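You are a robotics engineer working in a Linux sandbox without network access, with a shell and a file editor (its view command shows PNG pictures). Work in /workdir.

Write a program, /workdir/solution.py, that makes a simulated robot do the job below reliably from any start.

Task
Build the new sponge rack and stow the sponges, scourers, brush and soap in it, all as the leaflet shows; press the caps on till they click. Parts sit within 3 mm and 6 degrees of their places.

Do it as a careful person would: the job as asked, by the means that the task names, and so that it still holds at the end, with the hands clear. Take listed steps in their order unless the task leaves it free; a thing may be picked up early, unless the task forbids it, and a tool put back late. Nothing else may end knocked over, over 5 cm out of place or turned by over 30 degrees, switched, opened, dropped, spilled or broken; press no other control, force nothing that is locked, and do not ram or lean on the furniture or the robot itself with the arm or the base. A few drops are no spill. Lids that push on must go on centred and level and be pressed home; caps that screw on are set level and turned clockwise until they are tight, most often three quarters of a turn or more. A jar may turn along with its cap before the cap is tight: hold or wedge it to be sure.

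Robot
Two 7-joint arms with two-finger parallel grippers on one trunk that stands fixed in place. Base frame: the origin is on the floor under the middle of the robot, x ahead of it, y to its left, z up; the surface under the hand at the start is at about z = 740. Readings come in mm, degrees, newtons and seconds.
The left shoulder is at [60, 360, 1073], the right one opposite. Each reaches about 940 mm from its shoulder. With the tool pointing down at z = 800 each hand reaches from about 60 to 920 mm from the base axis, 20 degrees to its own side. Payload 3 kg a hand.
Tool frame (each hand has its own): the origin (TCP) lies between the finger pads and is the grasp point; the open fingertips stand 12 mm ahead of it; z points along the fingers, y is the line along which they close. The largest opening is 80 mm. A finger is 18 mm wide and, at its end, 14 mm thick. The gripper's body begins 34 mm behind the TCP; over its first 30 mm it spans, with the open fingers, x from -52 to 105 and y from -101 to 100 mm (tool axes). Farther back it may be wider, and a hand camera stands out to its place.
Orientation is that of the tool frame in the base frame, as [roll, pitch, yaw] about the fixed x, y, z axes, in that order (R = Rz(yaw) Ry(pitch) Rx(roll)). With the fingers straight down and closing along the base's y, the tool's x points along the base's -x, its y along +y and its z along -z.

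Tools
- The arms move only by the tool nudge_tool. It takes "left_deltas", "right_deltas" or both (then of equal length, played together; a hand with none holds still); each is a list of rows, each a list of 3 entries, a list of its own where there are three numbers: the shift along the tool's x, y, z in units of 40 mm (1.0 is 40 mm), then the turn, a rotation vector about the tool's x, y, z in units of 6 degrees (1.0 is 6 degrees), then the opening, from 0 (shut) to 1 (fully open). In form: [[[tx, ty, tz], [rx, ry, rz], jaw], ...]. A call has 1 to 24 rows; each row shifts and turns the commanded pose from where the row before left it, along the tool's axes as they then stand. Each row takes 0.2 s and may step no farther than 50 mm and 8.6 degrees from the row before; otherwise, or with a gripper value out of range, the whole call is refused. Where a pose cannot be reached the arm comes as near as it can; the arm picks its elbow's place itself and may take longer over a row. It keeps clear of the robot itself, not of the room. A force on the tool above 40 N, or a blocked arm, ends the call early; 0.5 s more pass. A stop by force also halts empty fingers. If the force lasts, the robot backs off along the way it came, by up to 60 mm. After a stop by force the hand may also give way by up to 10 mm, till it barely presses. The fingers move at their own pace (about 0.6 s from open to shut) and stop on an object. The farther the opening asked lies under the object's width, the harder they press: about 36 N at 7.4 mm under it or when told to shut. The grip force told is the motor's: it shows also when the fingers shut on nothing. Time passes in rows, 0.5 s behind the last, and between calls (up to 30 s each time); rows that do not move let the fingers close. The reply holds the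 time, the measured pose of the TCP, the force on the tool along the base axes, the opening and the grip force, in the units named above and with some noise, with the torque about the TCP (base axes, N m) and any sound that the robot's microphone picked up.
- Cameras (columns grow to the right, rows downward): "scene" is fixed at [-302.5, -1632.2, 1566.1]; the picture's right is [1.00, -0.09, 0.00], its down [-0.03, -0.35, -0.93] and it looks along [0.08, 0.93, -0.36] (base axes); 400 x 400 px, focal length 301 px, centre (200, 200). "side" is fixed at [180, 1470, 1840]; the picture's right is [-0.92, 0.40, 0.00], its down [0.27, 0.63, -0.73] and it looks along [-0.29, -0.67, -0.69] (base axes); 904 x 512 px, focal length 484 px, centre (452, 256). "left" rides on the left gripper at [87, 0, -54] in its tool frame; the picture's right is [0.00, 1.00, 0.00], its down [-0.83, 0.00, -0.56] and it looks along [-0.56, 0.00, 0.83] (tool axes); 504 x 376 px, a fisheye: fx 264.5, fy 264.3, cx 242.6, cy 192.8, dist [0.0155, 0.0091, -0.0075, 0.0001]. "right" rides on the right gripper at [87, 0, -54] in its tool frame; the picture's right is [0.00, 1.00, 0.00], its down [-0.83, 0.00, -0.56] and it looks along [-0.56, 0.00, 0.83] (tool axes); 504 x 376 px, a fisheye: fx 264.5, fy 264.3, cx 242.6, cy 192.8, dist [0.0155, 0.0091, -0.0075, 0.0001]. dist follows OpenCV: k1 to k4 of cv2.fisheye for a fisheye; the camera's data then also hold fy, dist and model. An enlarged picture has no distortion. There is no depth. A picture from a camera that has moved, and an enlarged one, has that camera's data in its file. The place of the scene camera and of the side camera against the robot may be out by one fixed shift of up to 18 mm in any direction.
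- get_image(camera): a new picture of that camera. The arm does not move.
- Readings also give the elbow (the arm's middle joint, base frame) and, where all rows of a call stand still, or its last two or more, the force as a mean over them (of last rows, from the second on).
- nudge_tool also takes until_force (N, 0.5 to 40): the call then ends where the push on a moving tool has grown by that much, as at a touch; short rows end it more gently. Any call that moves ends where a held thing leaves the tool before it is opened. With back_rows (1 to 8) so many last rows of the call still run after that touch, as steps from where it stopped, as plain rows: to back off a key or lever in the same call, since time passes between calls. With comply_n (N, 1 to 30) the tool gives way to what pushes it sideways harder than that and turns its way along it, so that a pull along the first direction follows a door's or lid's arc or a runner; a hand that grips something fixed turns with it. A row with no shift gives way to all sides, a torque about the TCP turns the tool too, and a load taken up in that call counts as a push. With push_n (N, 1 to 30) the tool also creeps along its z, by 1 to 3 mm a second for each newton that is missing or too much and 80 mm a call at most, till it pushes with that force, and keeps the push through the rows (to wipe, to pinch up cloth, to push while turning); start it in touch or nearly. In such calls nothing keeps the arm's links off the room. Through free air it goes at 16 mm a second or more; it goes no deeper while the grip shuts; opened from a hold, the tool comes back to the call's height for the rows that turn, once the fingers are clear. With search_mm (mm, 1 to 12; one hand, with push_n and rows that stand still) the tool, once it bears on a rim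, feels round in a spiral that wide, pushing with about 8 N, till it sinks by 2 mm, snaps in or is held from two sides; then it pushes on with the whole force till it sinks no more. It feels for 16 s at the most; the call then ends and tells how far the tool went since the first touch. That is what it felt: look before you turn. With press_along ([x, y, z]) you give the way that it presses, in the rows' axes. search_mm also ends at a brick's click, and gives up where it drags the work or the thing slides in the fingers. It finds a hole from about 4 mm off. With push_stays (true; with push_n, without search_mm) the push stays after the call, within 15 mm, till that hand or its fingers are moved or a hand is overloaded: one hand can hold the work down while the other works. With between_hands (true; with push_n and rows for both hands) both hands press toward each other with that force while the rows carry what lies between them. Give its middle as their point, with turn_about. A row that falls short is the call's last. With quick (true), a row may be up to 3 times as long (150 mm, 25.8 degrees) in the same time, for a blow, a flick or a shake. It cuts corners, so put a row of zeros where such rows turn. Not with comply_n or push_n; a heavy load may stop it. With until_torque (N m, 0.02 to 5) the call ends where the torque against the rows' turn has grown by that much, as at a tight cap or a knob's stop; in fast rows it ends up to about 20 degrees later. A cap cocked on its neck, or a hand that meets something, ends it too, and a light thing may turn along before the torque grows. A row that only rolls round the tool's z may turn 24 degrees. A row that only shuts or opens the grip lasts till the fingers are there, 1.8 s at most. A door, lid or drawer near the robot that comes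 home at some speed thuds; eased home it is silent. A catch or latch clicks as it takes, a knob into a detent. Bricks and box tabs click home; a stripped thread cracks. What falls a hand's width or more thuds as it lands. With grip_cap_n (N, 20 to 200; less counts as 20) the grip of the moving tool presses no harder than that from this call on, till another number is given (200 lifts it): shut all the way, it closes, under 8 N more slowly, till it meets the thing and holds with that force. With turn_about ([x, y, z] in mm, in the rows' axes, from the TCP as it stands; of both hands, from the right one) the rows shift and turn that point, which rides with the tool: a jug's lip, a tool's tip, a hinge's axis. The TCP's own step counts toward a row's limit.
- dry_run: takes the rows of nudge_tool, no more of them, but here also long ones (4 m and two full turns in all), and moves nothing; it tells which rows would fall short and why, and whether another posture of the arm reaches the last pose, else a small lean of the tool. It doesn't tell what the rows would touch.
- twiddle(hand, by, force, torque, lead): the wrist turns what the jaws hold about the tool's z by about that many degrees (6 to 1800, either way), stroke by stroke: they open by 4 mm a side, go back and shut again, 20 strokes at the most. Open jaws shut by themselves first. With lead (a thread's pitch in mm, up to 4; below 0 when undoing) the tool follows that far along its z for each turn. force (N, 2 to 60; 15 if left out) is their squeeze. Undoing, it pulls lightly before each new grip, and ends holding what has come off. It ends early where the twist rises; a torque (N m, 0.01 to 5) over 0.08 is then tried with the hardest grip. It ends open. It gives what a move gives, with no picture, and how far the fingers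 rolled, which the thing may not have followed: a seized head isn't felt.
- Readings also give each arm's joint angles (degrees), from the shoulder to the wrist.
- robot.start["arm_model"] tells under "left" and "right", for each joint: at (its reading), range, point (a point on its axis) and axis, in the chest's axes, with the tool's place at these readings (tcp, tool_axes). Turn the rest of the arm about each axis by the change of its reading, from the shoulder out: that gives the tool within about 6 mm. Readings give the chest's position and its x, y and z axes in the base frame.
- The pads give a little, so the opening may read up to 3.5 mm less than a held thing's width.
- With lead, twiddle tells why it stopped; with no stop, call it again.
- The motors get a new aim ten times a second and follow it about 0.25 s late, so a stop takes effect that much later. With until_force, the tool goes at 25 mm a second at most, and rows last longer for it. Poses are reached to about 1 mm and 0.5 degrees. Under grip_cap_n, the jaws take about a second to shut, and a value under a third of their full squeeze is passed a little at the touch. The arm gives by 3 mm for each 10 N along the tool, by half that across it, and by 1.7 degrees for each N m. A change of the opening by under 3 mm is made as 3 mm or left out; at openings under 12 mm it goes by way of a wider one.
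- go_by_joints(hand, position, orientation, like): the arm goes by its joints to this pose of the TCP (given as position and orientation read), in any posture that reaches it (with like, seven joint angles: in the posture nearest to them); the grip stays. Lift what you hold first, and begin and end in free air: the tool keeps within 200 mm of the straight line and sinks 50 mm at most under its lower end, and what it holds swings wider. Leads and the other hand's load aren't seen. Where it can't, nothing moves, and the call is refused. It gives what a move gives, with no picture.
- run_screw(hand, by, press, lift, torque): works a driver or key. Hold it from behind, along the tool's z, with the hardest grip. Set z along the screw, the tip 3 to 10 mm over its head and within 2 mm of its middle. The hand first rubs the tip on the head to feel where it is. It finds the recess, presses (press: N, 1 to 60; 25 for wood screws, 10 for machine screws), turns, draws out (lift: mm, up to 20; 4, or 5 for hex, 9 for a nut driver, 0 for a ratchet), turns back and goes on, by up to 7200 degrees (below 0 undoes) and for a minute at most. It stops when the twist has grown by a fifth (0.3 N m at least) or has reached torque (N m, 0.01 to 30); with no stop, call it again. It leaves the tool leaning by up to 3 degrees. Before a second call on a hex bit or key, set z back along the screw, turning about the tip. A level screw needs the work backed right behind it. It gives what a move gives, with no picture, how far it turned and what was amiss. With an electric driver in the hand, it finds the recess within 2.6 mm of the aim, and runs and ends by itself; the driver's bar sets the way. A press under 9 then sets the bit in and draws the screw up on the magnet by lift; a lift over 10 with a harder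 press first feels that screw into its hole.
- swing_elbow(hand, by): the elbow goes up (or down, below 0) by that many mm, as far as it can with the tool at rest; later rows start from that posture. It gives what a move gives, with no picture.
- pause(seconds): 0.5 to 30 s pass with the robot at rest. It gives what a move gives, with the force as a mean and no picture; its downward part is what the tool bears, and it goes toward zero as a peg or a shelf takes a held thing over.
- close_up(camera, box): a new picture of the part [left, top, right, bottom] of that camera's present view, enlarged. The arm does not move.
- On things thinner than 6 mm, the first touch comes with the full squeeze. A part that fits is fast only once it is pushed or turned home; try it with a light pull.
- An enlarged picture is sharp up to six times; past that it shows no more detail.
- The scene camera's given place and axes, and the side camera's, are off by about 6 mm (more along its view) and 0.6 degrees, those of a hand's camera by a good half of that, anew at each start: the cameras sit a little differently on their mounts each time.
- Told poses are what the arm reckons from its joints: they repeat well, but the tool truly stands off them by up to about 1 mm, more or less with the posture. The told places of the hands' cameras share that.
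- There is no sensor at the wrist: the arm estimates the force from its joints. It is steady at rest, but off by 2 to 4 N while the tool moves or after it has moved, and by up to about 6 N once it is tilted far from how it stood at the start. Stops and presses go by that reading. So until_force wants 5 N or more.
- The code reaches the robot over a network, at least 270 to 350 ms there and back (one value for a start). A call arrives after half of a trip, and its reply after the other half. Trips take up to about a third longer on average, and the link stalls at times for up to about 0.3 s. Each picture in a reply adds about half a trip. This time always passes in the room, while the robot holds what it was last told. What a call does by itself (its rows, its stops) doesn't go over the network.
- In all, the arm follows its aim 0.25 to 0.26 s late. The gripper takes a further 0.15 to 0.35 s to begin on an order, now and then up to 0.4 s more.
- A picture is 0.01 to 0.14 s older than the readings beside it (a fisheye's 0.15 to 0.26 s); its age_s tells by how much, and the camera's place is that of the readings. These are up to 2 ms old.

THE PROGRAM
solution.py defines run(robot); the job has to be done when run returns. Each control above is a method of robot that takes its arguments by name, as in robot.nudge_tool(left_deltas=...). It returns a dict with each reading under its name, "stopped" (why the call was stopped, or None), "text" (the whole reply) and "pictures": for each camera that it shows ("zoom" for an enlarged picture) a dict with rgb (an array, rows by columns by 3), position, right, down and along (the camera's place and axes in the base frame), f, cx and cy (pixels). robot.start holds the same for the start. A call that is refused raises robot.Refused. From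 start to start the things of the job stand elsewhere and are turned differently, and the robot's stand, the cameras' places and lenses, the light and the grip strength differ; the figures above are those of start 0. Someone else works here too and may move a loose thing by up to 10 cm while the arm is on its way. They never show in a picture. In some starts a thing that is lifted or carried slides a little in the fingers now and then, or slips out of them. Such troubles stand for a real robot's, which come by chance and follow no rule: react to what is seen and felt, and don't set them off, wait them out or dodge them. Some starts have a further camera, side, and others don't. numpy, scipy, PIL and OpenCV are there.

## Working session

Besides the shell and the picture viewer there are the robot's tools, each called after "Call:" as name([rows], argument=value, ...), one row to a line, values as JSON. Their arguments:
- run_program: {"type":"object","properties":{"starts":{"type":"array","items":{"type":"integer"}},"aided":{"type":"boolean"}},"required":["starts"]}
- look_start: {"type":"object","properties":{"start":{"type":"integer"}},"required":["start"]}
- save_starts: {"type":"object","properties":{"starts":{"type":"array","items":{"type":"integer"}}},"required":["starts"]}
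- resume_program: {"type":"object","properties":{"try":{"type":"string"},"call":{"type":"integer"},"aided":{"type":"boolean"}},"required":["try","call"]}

Start 0 reads:
time_s: 0.0
left_position: [613.3, 289.0, 1011.1]
left_orientation: [180.0, 0.0, -179.9]
left_force: [0.0, 0.0, 0.0]
left_torque: [0.0, 0.0, 0.0]
left_width: 80.0
left_grasp_force: 0.0
left_joint angles: [5.5, 5.4, 1.9, 121.0, -0.2, 53.6, 7.6]
left_elbow: [171.0, 347.0, 1380.0]
right_position: [596.0, -272.0, 1034.6]
right_orientation: [-179.9, -0.1, -179.9]
right_force: [0.0, 0.0, 0.0]
right_torque: [0.0, 0.0, 0.0]
right_width: 80.0
right_grasp_force: 0.1
right_joint angles: [5.2, 1.5, 4.1, 122.3, -0.2, 56.3, 9.4]
right_elbow: [150.0, -346.0, 1386.9]
chest position: [0.0, 0.1, 1073.0]
chest axes: [[1.0, 0.0004, 0.0], [-0.0004, 1.0, 0.0], [0.0, 0.0, 1.0]]
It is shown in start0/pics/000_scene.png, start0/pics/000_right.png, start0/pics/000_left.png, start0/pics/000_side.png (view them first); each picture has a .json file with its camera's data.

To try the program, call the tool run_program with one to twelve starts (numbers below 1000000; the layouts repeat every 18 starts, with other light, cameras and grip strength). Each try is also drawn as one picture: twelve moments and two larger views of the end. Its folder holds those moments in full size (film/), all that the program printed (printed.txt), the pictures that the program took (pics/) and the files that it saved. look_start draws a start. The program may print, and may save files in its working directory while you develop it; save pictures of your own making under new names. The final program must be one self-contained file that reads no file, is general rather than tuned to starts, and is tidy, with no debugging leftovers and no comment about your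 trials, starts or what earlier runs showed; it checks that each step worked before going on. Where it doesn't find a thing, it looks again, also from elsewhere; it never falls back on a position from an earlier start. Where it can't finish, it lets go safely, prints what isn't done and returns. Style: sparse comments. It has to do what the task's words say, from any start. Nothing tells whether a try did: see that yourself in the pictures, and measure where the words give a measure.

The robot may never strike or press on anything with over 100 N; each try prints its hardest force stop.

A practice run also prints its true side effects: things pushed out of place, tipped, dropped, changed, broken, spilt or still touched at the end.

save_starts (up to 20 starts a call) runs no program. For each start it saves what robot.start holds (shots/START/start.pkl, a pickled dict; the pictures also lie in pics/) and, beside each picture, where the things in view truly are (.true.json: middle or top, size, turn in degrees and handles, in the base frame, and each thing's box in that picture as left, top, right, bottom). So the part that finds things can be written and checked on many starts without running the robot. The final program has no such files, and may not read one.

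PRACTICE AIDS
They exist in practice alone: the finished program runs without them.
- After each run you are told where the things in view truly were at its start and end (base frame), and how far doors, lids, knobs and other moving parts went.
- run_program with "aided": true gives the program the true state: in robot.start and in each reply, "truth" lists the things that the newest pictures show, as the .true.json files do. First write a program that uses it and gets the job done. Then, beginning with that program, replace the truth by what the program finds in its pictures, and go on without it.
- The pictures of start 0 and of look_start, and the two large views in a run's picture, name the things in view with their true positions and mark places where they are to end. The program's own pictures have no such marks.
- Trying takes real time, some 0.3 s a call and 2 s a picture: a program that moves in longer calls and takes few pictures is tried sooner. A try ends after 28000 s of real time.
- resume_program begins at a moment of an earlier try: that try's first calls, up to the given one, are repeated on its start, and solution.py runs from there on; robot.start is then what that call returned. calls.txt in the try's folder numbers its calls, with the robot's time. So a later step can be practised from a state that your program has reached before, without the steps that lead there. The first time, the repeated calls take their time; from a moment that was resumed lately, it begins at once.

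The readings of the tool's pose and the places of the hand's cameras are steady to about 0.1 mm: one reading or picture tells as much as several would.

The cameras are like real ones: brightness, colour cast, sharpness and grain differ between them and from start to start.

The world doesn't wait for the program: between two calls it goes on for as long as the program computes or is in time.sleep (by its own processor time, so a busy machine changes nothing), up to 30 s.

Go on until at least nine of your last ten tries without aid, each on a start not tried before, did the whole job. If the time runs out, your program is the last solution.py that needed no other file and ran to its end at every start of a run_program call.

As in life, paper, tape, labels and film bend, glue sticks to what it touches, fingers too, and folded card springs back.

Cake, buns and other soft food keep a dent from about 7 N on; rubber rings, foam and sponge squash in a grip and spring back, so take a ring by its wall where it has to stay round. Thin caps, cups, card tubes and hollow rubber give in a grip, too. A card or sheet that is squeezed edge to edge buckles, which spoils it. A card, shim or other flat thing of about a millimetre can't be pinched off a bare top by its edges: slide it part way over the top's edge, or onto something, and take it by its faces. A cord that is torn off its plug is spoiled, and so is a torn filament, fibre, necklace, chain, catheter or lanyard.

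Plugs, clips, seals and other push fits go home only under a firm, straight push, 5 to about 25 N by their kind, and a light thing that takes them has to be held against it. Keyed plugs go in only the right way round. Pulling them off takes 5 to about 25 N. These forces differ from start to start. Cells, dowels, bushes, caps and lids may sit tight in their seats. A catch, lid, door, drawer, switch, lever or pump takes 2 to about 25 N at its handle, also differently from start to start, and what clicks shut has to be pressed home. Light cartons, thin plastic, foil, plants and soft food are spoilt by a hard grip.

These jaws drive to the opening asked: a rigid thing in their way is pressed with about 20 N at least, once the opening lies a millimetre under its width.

```bash
cd /workdir; ls -laR . | head -50; cat start0/pics/*.json; nproc; python3 -c "import cv2, scipy, numpy; print(cv2.__version__, scipy.__version__, numpy.__version__)"
```

```text
.:
total 16
drwxr-xr-x  4 agent agent 4096 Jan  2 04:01 .
drwxr-xr-x 22 root  root  4096 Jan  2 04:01 ..
drwxr-xr-x  2 agent agent 4096 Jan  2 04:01 pics
drwxr-xr-x  3 agent agent 4096 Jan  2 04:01 start0

./pics:
total 8
drwxr-xr-x 2 agent agent 4096 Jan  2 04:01 .
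drwxr-xr-x 4 agent agent 4096 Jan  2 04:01 ..

./start0:
total 12
drwxr-xr-x 3 agent agent 4096 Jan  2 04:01 .
drwxr-xr-x 4 agent agent 4096 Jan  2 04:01 ..
drwxr-xr-x 2 agent agent 4096 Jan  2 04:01 pics

./start0/pics:
total 1552
drwxr-xr-x 2 agent agent   4096 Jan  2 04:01 .
drwxr-xr-x 3 agent agent   4096 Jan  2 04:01 ..
-rw-r--r-- 1 agent agent    269 Jan  1  1970 000_left.json
-rw-r--r-- 1 agent agent 292183 Jan  1  1970 000_left.png
-rw-r--r-- 1 agent agent    270 Jan  1  1970 000_right.json
-rw-r--r-- 1 agent agent 244603 Jan  1  1970 000_right.png
-rw-r--r-- 1 agent agent    198 Jan  1  1970 000_scene.json
-rw-r--r-- 1 agent agent 250583 Jan  1  1970 000_scene.png
-rw-r--r-- 1 agent agent    196 Jan  1  1970 000_side.json
-rw-r--r-- 1 agent agent 766270 Jan  1  1970 000_side.png
{"position": [526.8, 288.6, 1063.9], "right": [-0.0005, 1.0, 0.0004], "down": [0.8274, 0.0002, 0.5615], "along": [0.5615, 0.0006, -0.8274], "f": 264.5, "cx": 242.6, "cy": 192.8, "fy": 264.3, "dist": [0.0155, 0.0091, -0.0075, 0.0001], "model": "fisheye", "age_s": 0.233}{"position": [509.6, -271.3, 1087.2], "right": [-0.0015, 1.0, -0.0016], "down": [0.828, 0.0021, 0.5608], "along": [0.5608, -0.0004, -0.828], "f": 264.5, "cx": 242.6, "cy": 192.8, "fy": 264.3, "dist": [0.0155, 0.0091, -0.0075, 0.0001], "model": "fisheye", "age_s": 0.172}{"position": [-302.5, -1632.2, 1566.1], "right": [0.9962, -0.0867, 0.0], "down": [-0.0308, -0.3542, -0.9347], "along": [0.081, 0.9311, -0.3556], "f": 301.2, "cx": 200.0, "cy": 200.0, "age_s": 0.099}{"position": [180.0, 1470.0, 1840.0], "right": [-0.9169, 0.3992, 0.0], "down": [0.2741, 0.6295, -0.727], "along": [-0.2902, -0.6666, -0.6866], "f": 483.6, "cx": 452.0, "cy": 256.0, "age_s": 0.123}2
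4.12.0 1.16.1 2.3.5
```

View /workdir/start0/pics/000_scene.png

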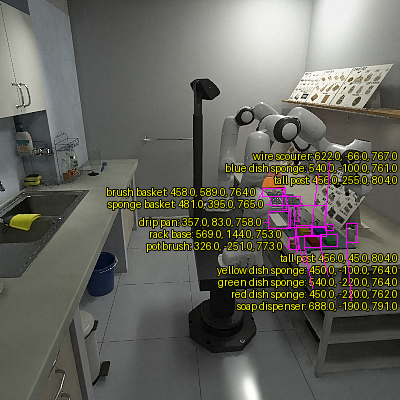

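View /workdir/start0/pics/000_right.png

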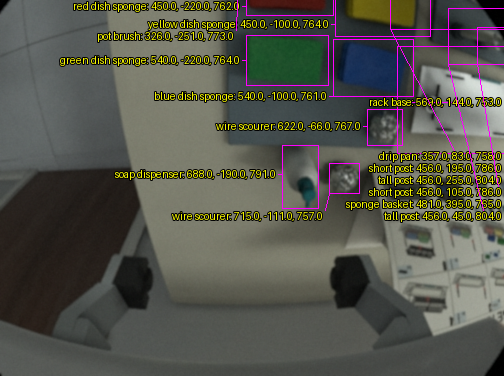

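View /workdir/start0/pics/000_left.png

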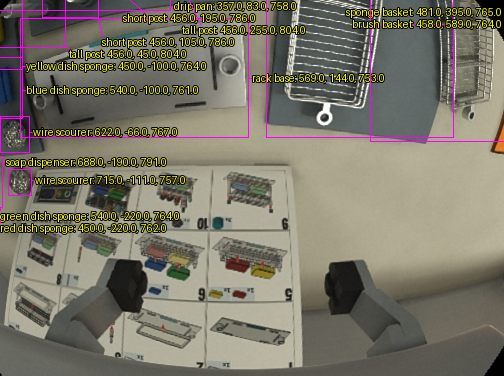

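View /workdir/start0/pics/000_side.png

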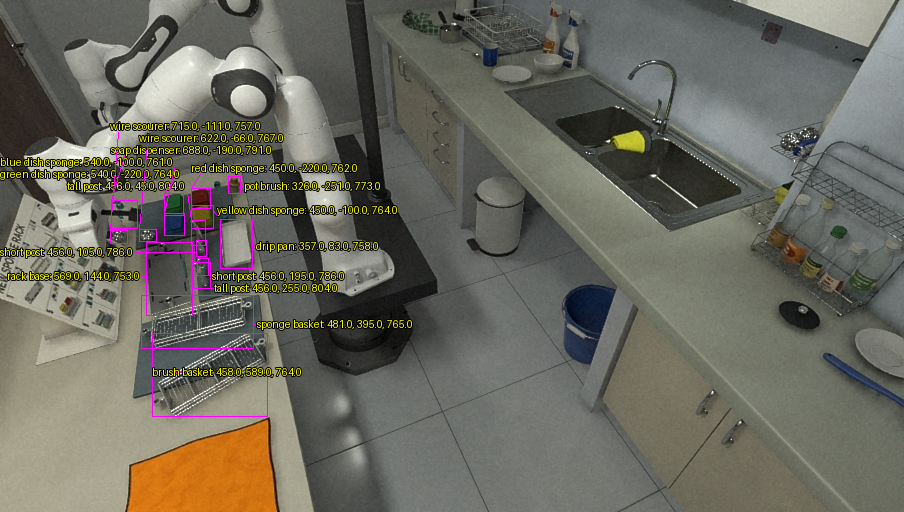

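Call:
save_starts(starts=[0,1,2,3,4,5,6,7,8,9,10,11,12,13,14,15,16,17])

```text
shots/0: start.pkl, pics/000_scene.true.json, pics/000_right.true.json, pics/000_left.true.json, pics/000_side.true.json
shots/1: start.pkl, pics/000_scene.true.json, pics/000_right.true.json, pics/000_left.true.json, pics/000_side.true.json
shots/2: start.pkl, pics/000_scene.true.json, pics/000_right.true.json, pics/000_left.true.json, pics/000_side.true.json
shots/3: start.pkl, pics/000_scene.true.json, pics/000_right.true.json, pics/000_left.true.json, pics/000_side.true.json
shots/4: start.pkl, pics/000_scene.true.json, pics/000_right.true.json, pics/000_left.true.json, pics/000_side.true.json
shots/5: start.pkl, pics/000_scene.true.json, pics/000_right.true.json, pics/000_left.true.json, pics/000_side.true.json
shots/6: start.pkl, pics/000_scene.true.json, pics/000_right.true.json, pics/000_left.true.json, pics/000_side.true.json
shots/7: start.pkl, pics/000_scene.true.json, pics/000_right.true.json, pics/000_left.true.json, pics/000_side.true.json
shots/8: start.pkl, pics/000_scene.true.json, pics/000_right.true.json, pics/000_left.true.json, pics/000_side.true.json
shots/9: start.pkl, pics/000_scene.true.json, pics/000_right.true.json, pics/000_left.true.json, pics/000_side.true.json
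shots/10: start.pkl, pics/000_scene.true.json, pics/000_right.true.json, pics/000_left.true.json, pics/000_side.true.json
shots/11: start.pkl, pics/000_scene.true.json, pics/000_right.true.json, pics/000_left.true.json, pics/000_side.true.json
shots/12: start.pkl, pics/000_scene.true.json, pics/000_right.true.json, pics/000_left.true.json, pics/000_side.true.json
shots/13: start.pkl, pics/000_scene.true.json, pics/000_right.true.json, pics/000_left.true.json, pics/000_side.true.json
shots/14: start.pkl, pics/000_scene.true.json, pics/000_right.true.json, pics/000_left.true.json, pics/000_side.true.json
shots/15: start.pkl, pics/000_scene.true.json, pics/000_right.true.json, pics/000_left.true.json, pics/000_side.true.json
shots/16: start.pkl, pics/000_scene.true.json, pics/000_right.true.json, pics/000_left.true.json, pics/000_side.true.json
shots/17: start.pkl, pics/000_scene.true.json, pics/000_right.true.json, pics/000_left.true.json, pics/000_side.true.json
```

```bash
cd /workdir; ls shots/0 shots/0/pics; cat shots/0/pics/000_side.true.json; echo; cat shots/0/pics/000_left.true.json | head -c 1500; python3 -c "
import pickle
d=pickle.load(open('shots/0/start.pkl','rb'))
for k,v in d.items():
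    if k!='pictures': print(k, ':', v)
    else:
        for c,p in v.items(): print(c, {a:(b if a!='rgb' else b.shape) for a,b in p.items()})
"
```

```text
shots/0:
pics
start.pkl

shots/0/pics:
000_left.json
000_left.png
000_left.true.json
000_right.json
000_right.png
000_right.true.json
000_scene.json
000_scene.png
000_scene.true.json
000_side.json
000_side.png
000_side.true.json
{"time_s": 0.0, "things": [{"name": "rack base", "centre": [569.0, 144.0, 753.0], "size": [300.0, 110.0, 27.0], "yaw": -86.0, "tilt": 0, "foot_top_z": [740.0, 767.0], "box": [146, 242, 192, 315]}, {"name": "drip pan", "centre": [357.0, 83.0, 758.0], "size": [220.0, 84.0, 16.0], "yaw": 89.0, "tilt": 0, "foot_top_z": [750.0, 766.0], "box": [220, 219, 252, 268]}, {"name": "sponge basket", "centre": [481.0, 395.0, 765.0], "size": [287.0, 95.0, 30.0], "yaw": -3.0, "tilt": 0, "foot_top_z": [750.0, 780.0], "box": [141, 295, 253, 348]}, {"name": "brush basket", "centre": [458.0, 589.0, 764.0], "size": [287.0, 95.0, 30.0], "yaw": -164.0, "tilt": 7, "foot_top_z": [739.0, 790.0], "box": [152, 333, 267, 416]}, {"name": "short post", "centre": [456.0, 195.0, 786.0], "size": [16.0, 16.0, 72.0], "yaw": -90.0, "tilt": 0, "foot_top_z": [750.0, 822.0], "box": [197, 258, 208, 275]}, {"name": "tall post", "centre": [456.0, 255.0, 804.0], "size": [16.0, 16.0, 108.0], "yaw": -90.0, "tilt": 0, "foot_top_z": [750.0, 858.0], "box": [193, 262, 210, 288]}, {"name": "short post", "centre": [456.0, 105.0, 786.0], "size": [16.0, 16.0, 72.0], "yaw": -90.0, "tilt": 0, "foot_top_z": [750.0, 822.0], "box": [196, 240, 206, 256]}, {"name": "tall post", "centre": [456.0, 45.0, 804.0], "size": [16.0, 16.0, 108.0], "yaw": -90.0, "tilt": 0, "foot_top_z": [750.0, 858.0], "box": [191, 220, 205, 245]}, {"name": "yellow dish sponge",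 "centre": [450.0, -100.0, 764.0], "size": [87.0, 53.0, 28.0], "yaw": -87.0, "tilt": 0, "foot_top_z": [750.0, 778.0], "box": [191, 205, 213, 228]}, {"name": "green dish sponge", "centre": [540.0, -220.0, 764.0], "size": [87.0, 53.0, 28.0], "yaw": -92.0, "tilt": 0, "foot_top_z": [750.0, 778.0], "box": [164, 193, 183, 215]}, {"name": "red dish sponge", "centre": [450.0, -220.0, 762.0], "size": [87.0, 53.0, 24.0], "yaw": -88.0, "tilt": 0, "foot_top_z": [750.0, 774.0], "box": [191, 188, 210, 208]}, {"name": "blue dish sponge", "centre": [540.0, -100.0, 761.0], "size": [87.0, 53.0, 22.0], "yaw": -93.0, "tilt": 0, "foot_top_z": [750.0, 772.0], "box": [164, 213, 184, 235]}, {"name": "soap dispenser", "centre": [688.0, -190.0, 791.0], "size": [42.0, 42.0, 103.0], "yaw": 93.0, "tilt": 0, "foot_top_z": [740.0, 843.0], "box": [111, 200, 137, 228]}, {"name": "pot brush", "centre": [326.0, -251.0, 773.0], "size": [42.0, 42.0, 56.0], "yaw": 157.0, "tilt": 18, "foot_top_z": [738.0, 808.0], "box": [228, 176, 240, 193]}, {"name": "wire scourer", "centre": [622.0, -66.0, 767.0], "size": [44.0, 44.0, 34.0], "yaw": -147.0, "tilt": 0, "foot_top_z": [750.0, 784.0], "box": [139, 229, 156, 241]}, {"name": "wire scourer", "centre": [715.0, -111.0, 757.0], "size": [44.0, 44.0, 34.0], "yaw": -147.0, "tilt": 0, "foot_top_z": [740.0, 774.0], "box": [110, 230, 127, 243]}]}
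{"time_s": 0.0, "things": [{"name": "rack base", "centre": [569.0, 144.0, 753.0], "size": [300.0, 110.0, 27.0], "yaw": -86.0, "tilt": 0, "foot_top_z": [740.0, 767.0], "box": [20, 18, 248, 137]}, {"name": "drip pan", "centre": [357.0, 83.0, 758.0], "size": [220.0, 84.0, 16.0], "yaw": 89.0, "tilt": 0, "foot_top_z": [750.0, 766.0], "box": [-24, -107, 170, 10]}, {"name": "sponge basket", "centre": [481.0, 395.0, 765.0], "size": [287.0, 95.0, 30.0], "yaw": -3.0, "tilt": 0, "foot_top_z": [750.0, 780.0], "box": [266, -112, 453, 137]}, {"name": "brush basket", "centre": [458.0, 589.0, 764.0], "size": [287.0, 95.0, 30.0], "yaw": -164.0, "tilt": 7, "foot_top_z": [739.0, 790.0], "box": [370, -95, 546, 141]}, {"name": "short post", "centre": [456.0, 195.0, 786.0], "size": [16.0, 16.0, 72.0], "yaw": -90.0, "tilt": 0, "foot_top_z": [750.0, 822.0], "box": [123, -39, 166, -6]}, {"name": "tall post", "centre": [456.0, 255.0, 804.0], "size": [16.0, 16.0, 108.0], "yaw": -90.0, "tilt": 0, "foot_top_z": [750.0, 858.0], "box": [182, -56, 219, -15]}, {"name": "short post", "centre": [456.0, 105.0, 786.0], "size": [16.0, 16.0, 72.0], "yaw": -90.0, "tilt": 0, "foot_top_z": [750.0, 822.0], "box": [42, -25, 98, 17]}, {"name": "tall post", "centre": [456.0, 45.0, 804.0], "size": [16.0, 16.0, 108.0], "yaw": -90.0, "tilt": 0, "foot_top_z": [750.0, 858.0], "box": [-24, -26, 65, 47]}, {"name": "yellow dish sponge", "centre": [450.0, -100.0, 764.0], "size": [87.0, 53.0, 28.0], "yaw": -87.0, "tilt": 0, "foot_stopped : None
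text : time_s: 0.0
left_position: [613.3, 289.0, 1011.1]
left_orientation: [180.0, 0.0, -179.9]
left_force: [0.0, 0.0, 0.0]
left_torque: [0.0, 0.0, 0.0]
left_width: 80.0
left_grasp_force: 0.0
left_joint angles: [5.5, 5.4, 1.9, 121.0, -0.2, 53.6, 7.6]
left_elbow: [171.0, 347.0, 1380.0]
right_position: [596.0, -272.0, 1034.6]
right_orientation: [-179.9, -0.1, -179.9]
right_force: [0.0, 0.0, 0.0]
right_torque: [0.0, 0.0, 0.0]
right_width: 80.0
right_grasp_force: 0.1
right_joint angles: [5.2, 1.5, 4.1, 122.3, -0.2, 56.3, 9.4]
right_elbow: [150.0, -346.0, 1386.9]
chest position: [0.0, 0.1, 1073.0]
chest axes: [[1.0, 0.0004, 0.0], [-0.0004, 1.0, 0.0], [0.0, 0.0, 1.0]]
time_s : 0.0
left_position : [613.3, 289.0, 1011.1]
left_orientation : [180.0, 0.0, -179.9]
left_force : [0.0, 0.0, 0.0]
left_torque : [0.0, 0.0, 0.0]
left_width : 80.0
left_grasp_force : 0.0
left_joint angles : [5.5, 5.4, 1.9, 121.0, -0.2, 53.6, 7.6]
left_elbow : [171.0, 347.0, 1380.0]
right_position : [596.0, -272.0, 1034.6]
right_orientation : [-179.9, -0.1, -179.9]
right_force : [0.0, 0.0, 0.0]
right_torque : [0.0, 0.0, 0.0]
right_width : 80.0
right_grasp_force : 0.1
right_joint angles : [5.2, 1.5, 4.1, 122.3, -0.2, 56.3, 9.4]
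right_elbow : [150.0, -346.0, 1386.9]
chest position : [0.0, 0.1, 1073.0]
chest axes : [[1.0, 0.0004, 0.0], [-0.0004, 1.0, 0.0], [0.0, 0.0, 1.0]]
scene {'position': array([ -302.5, -1632.2,  1566.1]), 'right': array([ 0.9962, -0.0867,  0.    ]), 'down': array([-0.0308, -0.3542, -0.9347]), 'along': array([ 0.081 ,  0.9311, -0.3556]), 'f': 301.2, 'cx': 200.0, 'cy': 200.0, 'age_s': 0.099, 'rgb': (400, 400, 3)}
right {'position': array([ 509.6, -271.3, 1087.2]), 'right': array([-0.0015,  1.    , -0.0016]), 'down': array([0.828 , 0.0021, 0.5608]), 'along': array([ 5.608e-01, -4.000e-04, -8.280e-01]), 'f': 264.5, 'cx': 242.6, 'cy': 192.8, 'fy': 264.3, 'dist': array([ 0.0155,  0.0091, -0.0075,  0.0001]), 'model': 'fisheye', 'age_s': 0.172, 'rgb': (376, 504, 3)}
left {'position': array([ 526.8,  288.6, 1063.9]), 'right': array([-5.e-04,  1.e+00,  4.e-04]), 'down': array([8.274e-01, 2.000e-04, 5.615e-01]), 'along': array([ 5.615e-01,  6.000e-04, -8.274e-01]), 'f': 264.5, 'cx': 242.6, 'cy': 192.8, 'fy': 264.3, 'dist': array([ 0.0155,  0.0091, -0.0075,  0.0001]), 'model': 'fisheye', 'age_s': 0.233, 'rgb': (376, 504, 3)}
side {'position': array([ 180., 1470., 1840.]), 'right': array([-0.9169,  0.3992,  0.    ]), 'down': array([ 0.2741,  0.6295, -0.727 ]), 'along': array([-0.2902, -0.6666, -0.6866]), 'f': 483.6, 'cx': 452.0, 'cy': 256.0, 'age_s': 0.123, 'rgb': (512, 904, 3)}
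arm_model : {'left': {'at': [5.46, 5.43, 1.92, 121.0, -0.24, 53.59, 7.56], 'range': [[-164.0, 164.0], [-99.0, 99.0], [-164.0, 164.0], [6.0, 174.0], [-164.0, 164.0], [-33.0, 179.0], [-209.0, 119.0]], 'point': [[60.0, 360.0, 0.0], [60.0, 360.0, 0.0], [89.8, 357.2, 314.6], [171.2, 346.6, 306.8], [526.2, 300.1, 145.1], [526.2, 300.1, 145.1], [613.4, 288.7, 38.1]], 'axis': [[0.0, 0.0, -1.0], [0.0951, 0.9955, 0.0], [-0.0943, 0.009, -0.9955], [0.1283, 0.9917, -0.0032], [-0.7977, 0.1051, 0.5938], [0.1307, 0.9914, 0.0001], [0.0002, -0.0002, 1.0]], 'slides': [False, False, False, False, False, False, False], 'tcp': [613.4, 288.7, -61.9], 'tool_axes': [[-1.0, -0.0008, 0.0002], [-0.0008, 1.0, 0.0002], [-0.0002, 0.0002, -1.0]]}, 'right': {'at': [5.23, 1.46, 4.1, 122.34, -0.22, 56.3, 9.35], 'range': [[-164.0, 164.0], [-99.0, 99.0], [-164.0, 164.0], [6.0, 174.0], [-164.0, 164.0], [-33.0, 179.0], [-209.0, 119.0]], 'point': [[60.0, -360.0, 0.0], [60.0, -360.0, 0.0], [68.0, -359.3, 315.9], [149.4, -345.9, 313.8], [509.5, -286.4, 168.8], [509.5, -286.4, 168.8], [596.2, -272.1, 61.6]], 'axis': [[0.0, 0.0, 1.0], [-0.0912, 0.9958, 0.0], [0.0254, 0.0023, 0.9997], [-0.1622, 0.9868, 0.0018], [0.8199, 0.1358, -0.5562], [-0.1643, 0.9864, -0.0014], [-0.0014, -0.0017, -1.0]], 'slides': [False, False, False, False, False, False, False], 'tcp': [596.0, -272.3, -38.4], 'tool_axes': [[-1.0, -0.0018, 0.0014], [-0.0018, 1.0, -0.0017], [-0.0014, -0.0017, -1.0]]}}
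```

```bash
cd /workdir; cat > tr.py <<'E'
import json,glob,sys,pickle
for s in range(18):
    things={}
    d=pickle.load(open(f'shots/{s}/start.pkl','rb'))
    print('==',s, d['left_position'], d['right_position'], d['chest position'], list(d['pictures']))
    for f in glob.glob(f'shots/{s}/pics/*.true.json'):
        for t in json.load(open(f))['things']:
            things[(t['name'],tuple(t['centre']))]=t
    for k in sorted(things):
        t=things[k]
        print('  ',t['name'],t['centre'],t['size'],t['yaw'],t['tilt'],t['foot_top_z'], {a:b for a,b in t.items() if a not in('name','centre','size','yaw','tilt','foot_top_z','box')} or '')
E
python3 tr.py | sed 's/\.0//g'
```

```text
== 0 [613.3, 289, 1011.1] [596, -272, 1034.6] [0, 0.1, 1073] ['scene', 'right', 'left', 'side']
   blue dish sponge [540, -100, 761] [87, 53, 22] -93 0 [750, 772] 
   brush basket [458, 589, 764] [287, 95, 30] -164 7 [739, 790] 
   drip pan [357, 83, 758] [220, 84, 16] 89 0 [750, 766] 
   green dish sponge [540, -220, 764] [87, 53, 28] -92 0 [750, 778] 
   pot brush [326, -251, 773] [42, 42, 56] 157 18 [738, 808] 
   rack base [569, 144, 753] [300, 110, 27] -86 0 [740, 767] 
   red dish sponge [450, -220, 762] [87, 53, 24] -88 0 [750, 774] 
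   short post [456, 105, 786] [16, 16, 72] -90 0 [750, 822] 
   short post [456, 195, 786] [16, 16, 72] -90 0 [750, 822] 
   soap dispenser [688, -190, 791] [42, 42, 103] 93 0 [740, 843] 
   sponge basket [481, 395, 765] [287, 95, 30] -3 0 [750, 780] 
   tall post [456, 45, 804] [16, 16, 108] -90 0 [750, 858] 
   tall post [456, 255, 804] [16, 16, 108] -90 0 [750, 858] 
   wire scourer [622, -66, 767] [44, 44, 34] -147 0 [750, 784] 
   wire scourer [715, -111, 757] [44, 44, 34] -147 0 [740, 774] 
   yellow dish sponge [450, -100, 764] [87, 53, 28] -87 0 [750, 778] 
== 1 [626.5, 295.7, 994.9] [495.8, -231.1, 1018.9] [0.1, 0.1, 1072.8] ['scene', 'right', 'left', 'side']
   blue dish sponge [490, -150, 761] [87, 53, 22] -93 0 [750, 772] 
   brush basket [422, 541, 765] [287, 95, 30] 169 0 [750, 780] 
   drip pan [331, 99, 758] [220, 84, 16] -90 0 [750, 766] 
   green dish sponge [490, -270, 764] [87, 53, 28] -92 0 [750, 778] 
   pot brush [276, -269, 773] [42, 42, 56] -90 19 [740, 806] 
   rack base [525, 100, 753] [300, 110, 27] -90 0 [740, 767] 
   red dish sponge [410, -316, 762] [87, 53, 24] -101 0 [750, 774] 
   short post [405, 53, 786] [16, 16, 72] -90 0 [750, 822] 
   short post [405, 143, 786] [16, 16, 72] -90 0 [750, 822] 
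   soap dispenser [639, -189, 791] [42, 42, 103] 172 0 [740, 843] 
   sponge basket [446, 371, 765] [287, 95, 30] 7 0 [750, 780] 
   tall post [405, -7, 804] [16, 16, 108] -90 0 [750, 858] 
   tall post [406, 203, 804] [16, 16, 108] -90 0 [750, 858] 
   wire scourer [607, -122, 767] [44, 44, 34] -176 0 [750, 784] 
   wire scourer [674, -278, 757] [44, 44, 34] -97 0 [740, 774] 
   yellow dish sponge [400, -150, 764] [87, 53, 28] -87 0 [750, 778] 
== 2 [482, 241.9, 987.8] [605, -280.1, 997.7] [0.1, -0, 1073.1] ['scene', 'right', 'left', 'side']
   blue dish sponge [540, -100, 761] [87, 53, 22] -93 0 [750, 772] 
   brush basket [507, 592, 764] [287, 95, 30] 2 10 [740, 788] 
   drip pan [382, 150, 758] [220, 84, 16] -90 0 [750, 766] 
   green dish sponge [518, -205, 764] [87, 53, 28] 33 0 [750, 778] 
   pot brush [323, -266, 773] [42, 42, 56] 117 17 [738, 808] 
   rack base [576, 143, 753] [300, 110, 27] -92 0 [740, 767] 
   red dish sponge [347, -153, 762] [87, 53, 24] -172 0 [750, 774] 
   short post [456, 105, 786] [16, 16, 72] -90 0 [750, 822] 
   short post [456, 195, 786] [16, 16, 72] -90 0 [750, 822] 
   soap dispenser [705, -202, 791] [42, 42, 103] -19 0 [740, 843] 
   sponge basket [479, 429, 765] [287, 95, 30] 167 0 [750, 780] 
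   tall post [456, 45, 804] [16, 16, 108] -90 0 [750, 858] 
   tall post [456, 255, 804] [16, 16, 108] -90 0 [750, 858] 
   wire scourer [625, -234, 767] [44, 44, 34] 125 0 [750, 784] 
   wire scourer [636, -84, 767] [44, 44, 34] 89 0 [750, 784] 
   yellow dish sponge [450, -100, 764] [87, 53, 28] -87 0 [750, 778] 
== 3 [525.8, 452.5, 1043.1] [619.3, -132.9, 1061] [-0, -0.1, 1072.9] ['scene', 'right', 'left', 'side']
   blue dish sponge [542, 6, 761] [87, 53, 22] -95 0 [750, 772] 
   brush basket [530, 676, 765] [287, 95, 30] 169 0 [750, 780] 
   drip pan [378, 254, 758] [220, 84, 16] -89 0 [750, 766] 
   green dish sponge [537, -114, 764] [87, 53, 28] -94 0 [750, 778] 
   pot brush [325, -110, 773] [42, 42, 56] 36 22 [737, 810] 
   rack base [573, 261, 753] [300, 110, 27] -92 0 [740, 767] 
   red dish sponge [448, -194, 759] [87, 53, 24] -3 15 [740, 777] 
   short post [451, 301, 786] [16, 16, 72] -89 0 [750, 822] 
   short post [453, 211, 786] [16, 16, 72] -89 0 [750, 822] 
   soap dispenser [623, -148, 801] [42, 42, 103] -92 0 [750, 853] 
   sponge basket [531, 512, 765] [287, 95, 30] -8 0 [750, 780] 
   tall post [450, 361, 804] [16, 16, 108] -89 0 [750, 858] 
   tall post [454, 151, 804] [16, 16, 108] -89 0 [750, 858] 
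   wire scourer [613, -84, 767] [44, 44, 34] 76 0 [750, 784] 
   wire scourer [655, 17, 767] [44, 44, 34] 98 0 [750, 784] 
   yellow dish sponge [452, 9, 764] [87, 53, 28] -89 0 [750, 778] 
== 4 [516.3, 219.5, 1000.3] [583, -296.3, 1026.8] [0.1, -0, 1073.1] ['scene', 'right', 'left', 'side']
   blue dish sponge [669, -351, 759] [87, 53, 22] -78 11 [740, 778] 
   brush basket [513, 541, 765] [287, 95, 30] -1 0 [750, 780] 
   drip pan [352, 171, 758] [220, 84, 16] -80 0 [750, 766] 
   green dish sponge [560, -307, 764] [87, 53, 28] -27 0 [750, 778] 
   pot brush [368, -197, 778] [42, 42, 56] 89 0 [750, 806] 
   rack base [573, 90, 753] [300, 110, 27] -89 0 [740, 767] 
   red dish sponge [450, -270, 762] [87, 53, 24] -88 0 [750, 774] 
   short post [457, 154, 786] [16, 16, 72] -87 0 [750, 822] 
   short post [462, 64, 786] [16, 16, 72] -87 0 [750, 822] 
   soap dispenser [618, -210, 801] [42, 42, 103] 156 0 [750, 853] 
   sponge basket [495, 354, 765] [287, 95, 30] 3 0 [750, 780] 
   tall post [454, 214, 804] [16, 16, 108] -87 0 [750, 858] 
   tall post [466, 4, 804] [16, 16, 108] -87 0 [750, 858] 
   wire scourer [627, -125, 767] [44, 44, 34] -90 0 [750, 784] 
   wire scourer [718, -208, 757] [44, 44, 34] -20 0 [740, 774] 
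   yellow dish sponge [450, -150, 764] [87, 53, 28] -87 0 [750, 778] 
== 5 [597.9, 269.6, 1024.5] [480.6, -186.7, 1080.3] [-0.1, 0.2, 1073] ['scene', 'right', 'left', 'side']
   blue dish sponge [544, -117, 761] [87, 53, 22] -58 0 [750, 772] 
   brush basket [521, 589, 765] [287, 95, 30] 38 0 [750, 780] 
   drip pan [382, 150, 758] [220, 84, 16] -90 0 [750, 766] 
   green dish sponge [545, -253, 764] [87, 53, 28] 102 0 [750, 778] 
   pot brush [440, -221, 778] [42, 42, 56] 45 0 [750, 806] 
   rack base [558, 147, 753] [300, 110, 27] -91 0 [740, 767] 
   red dish sponge [440, -312, 759] [87, 53, 24] 83 9 [740, 778] 
   short post [456, 105, 786] [16, 16, 72] -90 0 [750, 822] 
   short post [456, 195, 786] [16, 16, 72] -90 0 [750, 822] 
   soap dispenser [627, -250, 801] [42, 42, 103] -90 0 [750, 853] 
   sponge basket [486, 400, 765] [287, 95, 30] 3 0 [750, 780] 
   tall post [456, 45, 804] [16, 16, 108] -90 0 [750, 858] 
   tall post [456, 255, 804] [16, 16, 108] -90 0 [750, 858] 
   wire scourer [657, -57, 767] [44, 44, 34] 97 0 [750, 784] 
   wire scourer [720, -169, 757] [44, 44, 34] 146 0 [740, 774] 
   yellow dish sponge [450, -100, 764] [87, 53, 28] -87 0 [750, 778] 
== 6 [464.8, 238.3, 1028.4] [519.6, -222.9, 1034.5] [0, 0, 1073] ['scene', 'right', 'left', 'side']
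   blue dish sponge [490, -150, 761] [87, 53, 22] -93 0 [750, 772] 
   brush basket [503, 543, 765] [287, 95, 30] -28 0 [750, 780] 
   drip pan [327, 67, 758] [220, 84, 16] -92 0 [750, 766] 
   green dish sponge [484, -323, 764] [87, 53, 28] -115 0 [750, 778] 
   pot brush [270, -306, 772] [42, 42, 56] 170 15 [739, 806] 
   rack base [523, 110, 753] [300, 110, 27] -89 0 [740, 767] 
   red dish sponge [400, -270, 762] [87, 53, 24] -88 0 [750, 774] 
   short post [402, 154, 786] [16, 16, 72] -87 0 [750, 822] 
   short post [406, 64, 786] [16, 16, 72] -87 0 [750, 822] 
   soap dispenser [668, -168, 791] [42, 42, 103] 49 0 [740, 843] 
   sponge basket [445, 355, 765] [287, 95, 30] 3 0 [750, 780] 
   tall post [399, 214, 804] [16, 16, 108] -87 0 [750, 858] 
   tall post [408, 4, 804] [16, 16, 108] -87 0 [750, 858] 
   wire scourer [584, -156, 767] [44, 44, 34] -54 0 [750, 784] 
   wire scourer [663, -259, 757] [44, 44, 34] -38 0 [740, 774] 
   yellow dish sponge [400, -150, 764] [87, 53, 28] -87 0 [750, 778] 
== 7 [488.8, 246.1, 990.2] [500.5, -170.5, 1061.3] [0.1, 0.1, 1072.9] ['scene', 'right', 'left', 'side']
   blue dish sponge [554, -153, 761] [87, 53, 22] 90 0 [750, 772] 
   brush basket [513, 595, 764] [287, 95, 30] -39 5 [738, 790] 
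   drip pan [373, 137, 758] [220, 84, 16] -89 0 [750, 766] 
   green dish sponge [553, -305, 762] [87, 53, 28] 84 10 [740, 783] 
   pot brush [358, -218, 778] [42, 42, 56] 101 0 [750, 806] 
   rack base [575, 150, 753] [300, 110, 27] -90 0 [740, 767] 
   red dish sponge [450, -220, 762] [87, 53, 24] -88 0 [750, 774] 
   short post [446, 183, 786] [16, 16, 72] -89 0 [750, 822] 
   short post [447, 93, 786] [16, 16, 72] -89 0 [750, 822] 
   soap dispenser [698, -139, 791] [42, 42, 103] -139 0 [740, 843] 
   sponge basket [501, 374, 765] [287, 95, 30] -2 0 [750, 780] 
   tall post [446, 243, 804] [16, 16, 108] -89 0 [750, 858] 
   tall post [448, 33, 804] [16, 16, 108] -89 0 [750, 858] 
   wire scourer [627, -160, 767] [44, 44, 34] -90 0 [750, 784] 
   wire scourer [718, -253, 757] [44, 44, 34] 133 0 [740, 774] 
   yellow dish sponge [450, -100, 764] [87, 53, 28] -87 0 [750, 778] 
== 8 [609.7, 337.3, 1002.5] [564, -159.3, 1046.6] [-0.1, -0.1, 1073] ['scene', 'right', 'left', 'side']
   blue dish sponge [490, -50, 761] [87, 53, 22] -93 0 [750, 772] 
   brush basket [475, 640, 764] [287, 95, 30] 157 6 [739, 789] 
   drip pan [332, 200, 758] [220, 84, 16] -90 0 [750, 766] 
   green dish sponge [490, -170, 764] [87, 53, 28] -92 0 [750, 778] 
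   pot brush [419, -139, 778] [42, 42, 56] -128 0 [750, 806] 
   rack base [525, 200, 753] [300, 110, 27] -90 0 [740, 767] 
   red dish sponge [413, -261, 759] [87, 53, 24] -94 9 [740, 778] 
   short post [406, 155, 786] [16, 16, 72] -90 0 [750, 822] 
   short post [406, 245, 786] [16, 16, 72] -90 0 [750, 822] 
   soap dispenser [658, -60, 791] [42, 42, 103] 111 0 [740, 843] 
   sponge basket [460, 443, 765] [287, 95, 30] 1 0 [750, 780] 
   tall post [406, 95, 804] [16, 16, 108] -90 0 [750, 858] 
   tall post [406, 305, 804] [16, 16, 108] -90 0 [750, 858] 
   wire scourer [577, -110, 767] [44, 44, 34] -90 0 [750, 784] 
   wire scourer [663, -178, 757] [44, 44, 34] -21 0 [740, 774] 
   yellow dish sponge [400, -50, 764] [87, 53, 28] -87 0 [750, 778] 
== 9 [441.9, 287.8, 1077.7] [405.8, -64.7, 1081.7] [0.1, 0.1, 1073] ['scene', 'right', 'left', 'side']
   blue dish sponge [490, -50, 761] [87, 53, 22] -93 0 [750, 772] 
   brush basket [455, 596, 765] [287, 95, 30] -1 0 [750, 780] 
   drip pan [331, 215, 758] [220, 84, 16] -91 0 [750, 766] 
   green dish sponge [490, -170, 764] [87, 53, 28] -92 0 [750, 778] 
   pot brush [327, -144, 778] [42, 42, 56] -124 0 [750, 806] 
   rack base [511, 213, 753] [300, 110, 27] -90 0 [740, 767] 
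   red dish sponge [400, -170, 762] [87, 53, 24] -88 0 [750, 774] 
   short post [404, 169, 786] [16, 16, 72] -91 0 [750, 822] 
   short post [405, 259, 786] [16, 16, 72] -91 0 [750, 822] 
   soap dispenser [651, -113, 791] [42, 42, 103] -149 0 [740, 843] 
   sponge basket [453, 472, 765] [287, 95, 30] -1 0 [750, 780] 
   tall post [404, 109, 804] [16, 16, 108] -91 0 [750, 858] 
   tall post [405, 319, 804] [16, 16, 108] -91 0 [750, 858] 
   wire scourer [577, -110, 767] [44, 44, 34] -90 0 [750, 784] 
   wire scourer [669, -203, 757] [44, 44, 34] -103 0 [740, 774] 
   yellow dish sponge [400, -50, 764] [87, 53, 28] -87 0 [750, 778] 
== 10 [448.5, 291.5, 1062.8] [480.5, -66.5, 1016.1] [-0, -0.2, 1072.9] ['scene', 'right', 'left', 'side']
   blue dish sponge [490, 0, 761] [87, 53, 22] -93 0 [750, 772] 
   brush basket [440, 649, 765] [287, 95, 30] -6 0 [750, 780] 
   drip pan [311, 224, 758] [220, 84, 16] -95 0 [750, 766] 
   green dish sponge [490, -120, 764] [87, 53, 28] -92 0 [750, 778] 
   pot brush [300, -211, 773] [42, 42, 56] -126 17 [737, 808] 
   rack base [511, 247, 753] [300, 110, 27] -91 0 [740, 767] 
   red dish sponge [400, -120, 762] [87, 53, 24] -88 0 [750, 774] 
   short post [406, 205, 786] [16, 16, 72] -90 0 [750, 822] 
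   short post [406, 295, 786] [16, 16, 72] -90 0 [750, 822] 
   soap dispenser [577, -150, 801] [42, 42, 103] -90 0 [750, 853] 
   sponge basket [438, 491, 765] [287, 95, 30] -2 0 [750, 780] 
   tall post [406, 145, 804] [16, 16, 108] -90 0 [750, 858] 
   tall post [406, 355, 804] [16, 16, 108] -90 0 [750, 858] 
   wire scourer [631, -81, 761] [44, 44, 34] -165 27 [733, 788] 
   wire scourer [650, -2, 757] [44, 44, 34] 173 0 [740, 774] 
   yellow dish sponge [400, 0, 764] [87, 53, 28] -87 0 [750, 778] 
== 11 [539.9, 236.7, 1025.7] [533.4, -181.1, 1009.1] [0, -0.1, 1073.1] ['scene', 'right', 'left', 'side']
   blue dish sponge [590, -50, 761] [87, 53, 22] -93 0 [750, 772] 
   brush basket [473, 570, 765] [287, 95, 30] -2 0 [750, 780] 
   drip pan [422, 210, 758] [220, 84, 16] -92 0 [750, 766] 
   green dish sponge [590, -170, 764] [87, 53, 28] -92 0 [750, 778] 
   pot brush [417, -266, 772] [42, 42, 56] -174 15 [740, 805] 
   rack base [619, 209, 753] [300, 110, 27] -85 0 [740, 767] 
   red dish sponge [500, -170, 762] [87, 53, 24] -88 0 [750, 774] 
   short post [495, 163, 786] [16, 16, 72] -92 0 [750, 822] 
   short post [497, 253, 786] [16, 16, 72] -92 0 [750, 822] 
   soap dispenser [775, -122, 791] [42, 42, 103] 77 0 [740, 843] 
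   sponge basket [540, 451, 765] [287, 95, 30] 2 0 [750, 780] 
   tall post [493, 103, 804] [16, 16, 108] -92 0 [750, 858] 
   tall post [499, 313, 804] [16, 16, 108] -92 0 [750, 858] 
   wire scourer [677, -110, 767] [44, 44, 34] -90 0 [750, 784] 
   wire scourer [677, -25, 767] [44, 44, 34] -90 0 [750, 784] 
   yellow dish sponge [677, -206, 764] [87, 53, 28] -81 0 [750, 778] 
== 12 [456.3, 404.5, 997.1] [561.4, 29.2, 993.4] [-0, 0.1, 1072.9] ['scene', 'right', 'left', 'side']
   blue dish sponge [490, 50, 761] [87, 53, 22] -93 0 [750, 772] 
   brush basket [421, 718, 765] [287, 95, 30] 173 0 [750, 780] 
   drip pan [332, 300, 758] [220, 84, 16] -90 0 [750, 766] 
   green dish sponge [490, -70, 764] [87, 53, 28] -92 0 [750, 778] 
   pot brush [277, -30, 773] [42, 42, 56] 121 19 [737, 809] 
   rack base [506, 303, 753] [300, 110, 27] -90 0 [740, 767] 
   red dish sponge [400, -70, 762] [87, 53, 24] -88 0 [750, 774] 
   short post [406, 255, 786] [16, 16, 72] -90 0 [750, 822] 
   short post [406, 345, 786] [16, 16, 72] -90 0 [750, 822] 
   soap dispenser [595, 100, 801] [42, 42, 103] 16 0 [750, 853] 
   sponge basket [439, 553, 765] [287, 95, 30] -6 0 [750, 780] 
   tall post [406, 195, 804] [16, 16, 108] -90 0 [750, 858] 
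   tall post [406, 405, 804] [16, 16, 108] -90 0 [750, 858] 
   wire scourer [635, -89, 761] [44, 44, 34] -121 46 [727, 795] 
   wire scourer [658, 2, 757] [44, 44, 34] 48 0 [740, 774] 
   yellow dish sponge [315, -116, 764] [87, 53, 28] -178 0 [750, 778] 
== 13 [626.5, 224.9, 1062] [529.8, -246.4, 1050.8] [0.2, 0.1, 1072.9] ['scene', 'right', 'left', 'side']
   blue dish sponge [590, -150, 761] [87, 53, 22] -93 0 [750, 772] 
   brush basket [596, 538, 765] [287, 95, 30] 35 5 [738, 791] 
   drip pan [433, 109, 758] [220, 84, 16] -92 0 [750, 766] 
   green dish sponge [590, -270, 764] [87, 53, 28] -92 0 [750, 778] 
   pot brush [376, -202, 773] [42, 42, 56] 150 19 [737, 809] 
   rack base [630, 113, 753] [300, 110, 27] -89 0 [740, 767] 
   red dish sponge [435, -274, 762] [87, 53, 24] -174 0 [750, 774] 
   short post [505, 62, 786] [16, 16, 72] -92 0 [750, 822] 
   short post [508, 152, 786] [16, 16, 72] -92 0 [750, 822] 
   soap dispenser [743, -153, 791] [42, 42, 103] 120 0 [740, 843] 
   sponge basket [570, 347, 765] [287, 95, 30] 0 0 [750, 780] 
   tall post [503, 2, 804] [16, 16, 108] -92 0 [750, 858] 
   tall post [510, 212, 804] [16, 16, 108] -92 0 [750, 858] 
   wire scourer [672, -226, 767] [44, 44, 34] -94 0 [750, 784] 
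   wire scourer [750, -300, 757] [44, 44, 34] 147 0 [740, 774] 
   yellow dish sponge [475, -172, 764] [87, 53, 28] 159 0 [750, 778] 
== 14 [521.7, 240, 1021.1] [629.6, -178.2, 999.1] [0.2, 0.3, 1073] ['scene', 'right', 'left', 'side']
   blue dish sponge [540, -100, 761] [87, 53, 22] -93 0 [750, 772] 
   brush basket [498, 533, 765] [287, 95, 30] -3 0 [750, 780] 
   drip pan [355, 200, 758] [220, 84, 16] -91 0 [750, 766] 
   green dish sponge [526, -220, 764] [87, 53, 28] -150 0 [750, 778] 
   pot brush [329, -196, 774] [42, 42, 56] -148 22 [737, 810] 
   rack base [579, 149, 753] [300, 110, 27] -89 0 [740, 767] 
   red dish sponge [389, -299, 761] [87, 53, 24] -117 10 [740, 781] 
   short post [463, 201, 786] [16, 16, 72] -88 0 [750, 822] 
   short post [466, 111, 786] [16, 16, 72] -88 0 [750, 822] 
   soap dispenser [703, -195, 791] [42, 42, 103] 113 0 [740, 843] 
   sponge basket [429, 401, 765] [287, 95, 30] 172 0 [750, 780] 
   tall post [461, 261, 804] [16, 16, 108] -88 0 [750, 858] 
   tall post [468, 51, 804] [16, 16, 108] -88 0 [750, 858] 
   wire scourer [627, -121, 767] [44, 44, 34] 102 0 [750, 784] 
   wire scourer [700, -97, 757] [44, 44, 34] 7 0 [740, 774] 
   yellow dish sponge [450, -100, 764] [87, 53, 28] -87 0 [750, 778] 
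== 15 [612.9, 265.5, 1030.2] [498.2, -178.7, 1020.5] [0.1, -0.1, 1073] ['scene', 'right', 'left', 'side']
   blue dish sponge [540, -100, 761] [87, 53, 22] -93 0 [750, 772] 
   brush basket [539, 588, 764] [287, 95, 30] -169 8 [739, 789] 
   drip pan [376, 192, 758] [220, 84, 16] 95 0 [750, 766] 
   green dish sponge [540, -220, 764] [87, 53, 28] -92 0 [750, 778] 
   pot brush [650, -258, 778] [42, 42, 56] 38 0 [750, 806] 
   rack base [579, 160, 753] [300, 110, 27] -93 0 [740, 767] 
   red dish sponge [460, -276, 762] [87, 53, 24] -96 0 [750, 774] 
   short post [452, 113, 786] [16, 16, 72] -90 0 [750, 822] 
   short post [453, 203, 786] [16, 16, 72] -90 0 [750, 822] 
   soap dispenser [629, -189, 801] [42, 42, 103] 1 0 [750, 853] 
   sponge basket [505, 393, 765] [287, 95, 30] 0 0 [750, 780] 
   tall post [452, 53, 804] [16, 16, 108] -90 0 [750, 858] 
   tall post [453, 263, 804] [16, 16, 108] -90 0 [750, 858] 
   wire scourer [626, -121, 767] [44, 44, 34] 107 0 [750, 784] 
   wire scourer [717, -150, 757] [44, 44, 34] -152 0 [740, 774] 
   yellow dish sponge [414, -135, 764] [87, 53, 28] 52 0 [750, 778] 
== 16 [557.4, 132, 1045.1] [575.8, -287.4, 1042.2] [-0, -0.1, 1072.9] ['scene', 'right', 'left', 'side']
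   blue dish sponge [480, -193, 761] [87, 53, 22] 98 0 [750, 772] 
   brush basket [429, 504, 765] [287, 95, 30] 0 0 [750, 780] 
   drip pan [332, 100, 758] [220, 84, 16] -90 0 [750, 766] 
   green dish sponge [492, -361, 761] [87, 53, 28] -123 8 [740, 782] 
   pot brush [277, -275, 773] [42, 42, 56] 12 20 [738, 808] 
   rack base [519, 92, 753] [300, 110, 27] -89 0 [740, 767] 
   red dish sponge [400, -270, 762] [87, 53, 24] -88 0 [750, 774] 
   short post [406, 55, 786] [16, 16, 72] -90 0 [750, 822] 
   short post [406, 145, 786] [16, 16, 72] -90 0 [750, 822] 
   soap dispenser [683, -295, 760] [42, 42, 103] 90 90 [735, 786] 
   sponge basket [444, 348, 765] [287, 95, 30] 5 0 [750, 780] 
   tall post [406, -5, 804] [16, 16, 108] -90 0 [750, 858] 
   tall post [406, 205, 804] [16, 16, 108] -90 0 [750, 858] 
   wire scourer [577, -125, 767] [44, 44, 34] -90 0 [750, 784] 
   wire scourer [646, -215, 757] [44, 44, 34] -73 0 [740, 774] 
   yellow dish sponge [359, -180, 764] [87, 53, 28] -176 0 [750, 778] 
== 17 [587.2, 170.4, 1032.5] [584.1, -361.8, 982.8] [0.1, -0, 1073.1] ['scene', 'right', 'left', 'side']
   blue dish sponge [492, -143, 761] [87, 53, 22] -92 0 [750, 772] 
   brush basket [449, 531, 765] [287, 95, 30] -164 0 [750, 780] 
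   drip pan [315, 101, 758] [220, 84, 16] -90 0 [750, 766] 
   green dish sponge [498, -302, 764] [87, 53, 28] -63 0 [750, 778] 
   pot brush [312, -272, 778] [42, 42, 56] -79 0 [750, 806] 
   rack base [527, 107, 753] [300, 110, 27] -92 0 [740, 767] 
   red dish sponge [404, -264, 762] [87, 53, 24] -87 0 [750, 774] 
   short post [389, 56, 786] [16, 16, 72] -90 0 [750, 822] 
   short post [389, 146, 786] [16, 16, 72] -90 0 [750, 822] 
   soap dispenser [581, -292, 801] [42, 42, 103] -89 0 [750, 853] 
   sponge basket [433, 373, 765] [287, 95, 30] 3 0 [750, 780] 
   tall post [389, -4, 804] [16, 16, 108] -90 0 [750, 858] 
   tall post [389, 206, 804] [16, 16, 108] -90 0 [750, 858] 
   wire scourer [583, -87, 767] [44, 44, 34] 99 0 [750, 784] 
   wire scourer [605, -197, 767] [44, 44, 34] -80 0 [750, 784] 
   yellow dish sponge [402, -144, 764] [87, 53, 28] -86 0 [750, 778] 
```

```bash
cd /workdir; cat > mont.py <<'E'
import sys
from PIL import Image, ImageDraw
def mont(files,out,cols=3,scale=1.0,crop=None,labels=None):
    ims=[Image.open(f).convert('RGB') for f in files]
    if crop: ims=[i.crop(crop) for i in ims]
    ims=[i.resize((int(i.width*scale),int(i.height*scale)),Image.LANCZOS) for i in ims]
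    w=max(i.width for i in ims);h=max(i.height for i in ims)
    rows=(len(ims)+cols-1)//cols
    M=Image.new('RGB',(w*cols,h*rows))
    for k,i in enumerate(ims):
        M.paste(i,((k%cols)*w,(k//cols)*h))
        ImageDraw.Draw(M).text(((k%cols)*w+3,(k//cols)*h+3),labels[k] if labels else '/'.join(files[k].split('/')[-3:]),fill=(255,255,0))
    M.save(out)
if __name__=='__main__':
    mont(sys.argv[4:],sys.argv[1],int(sys.argv[2]),float(sys.argv[3]))
E
mkdir -p v; python3 -c "
from mont import mont
mont([f'shots/{s}/pics/000_{c}.png' for s in (0,3,12) for c in ('right','left')],'v/a.png',2,1.3)
mont([f'shots/{s}/pics/000_side.png' for s in (0,3,12,16)],'v/b.png',4,1.5,crop=(0,130,320,512))
"
```

```text
(no output)
```

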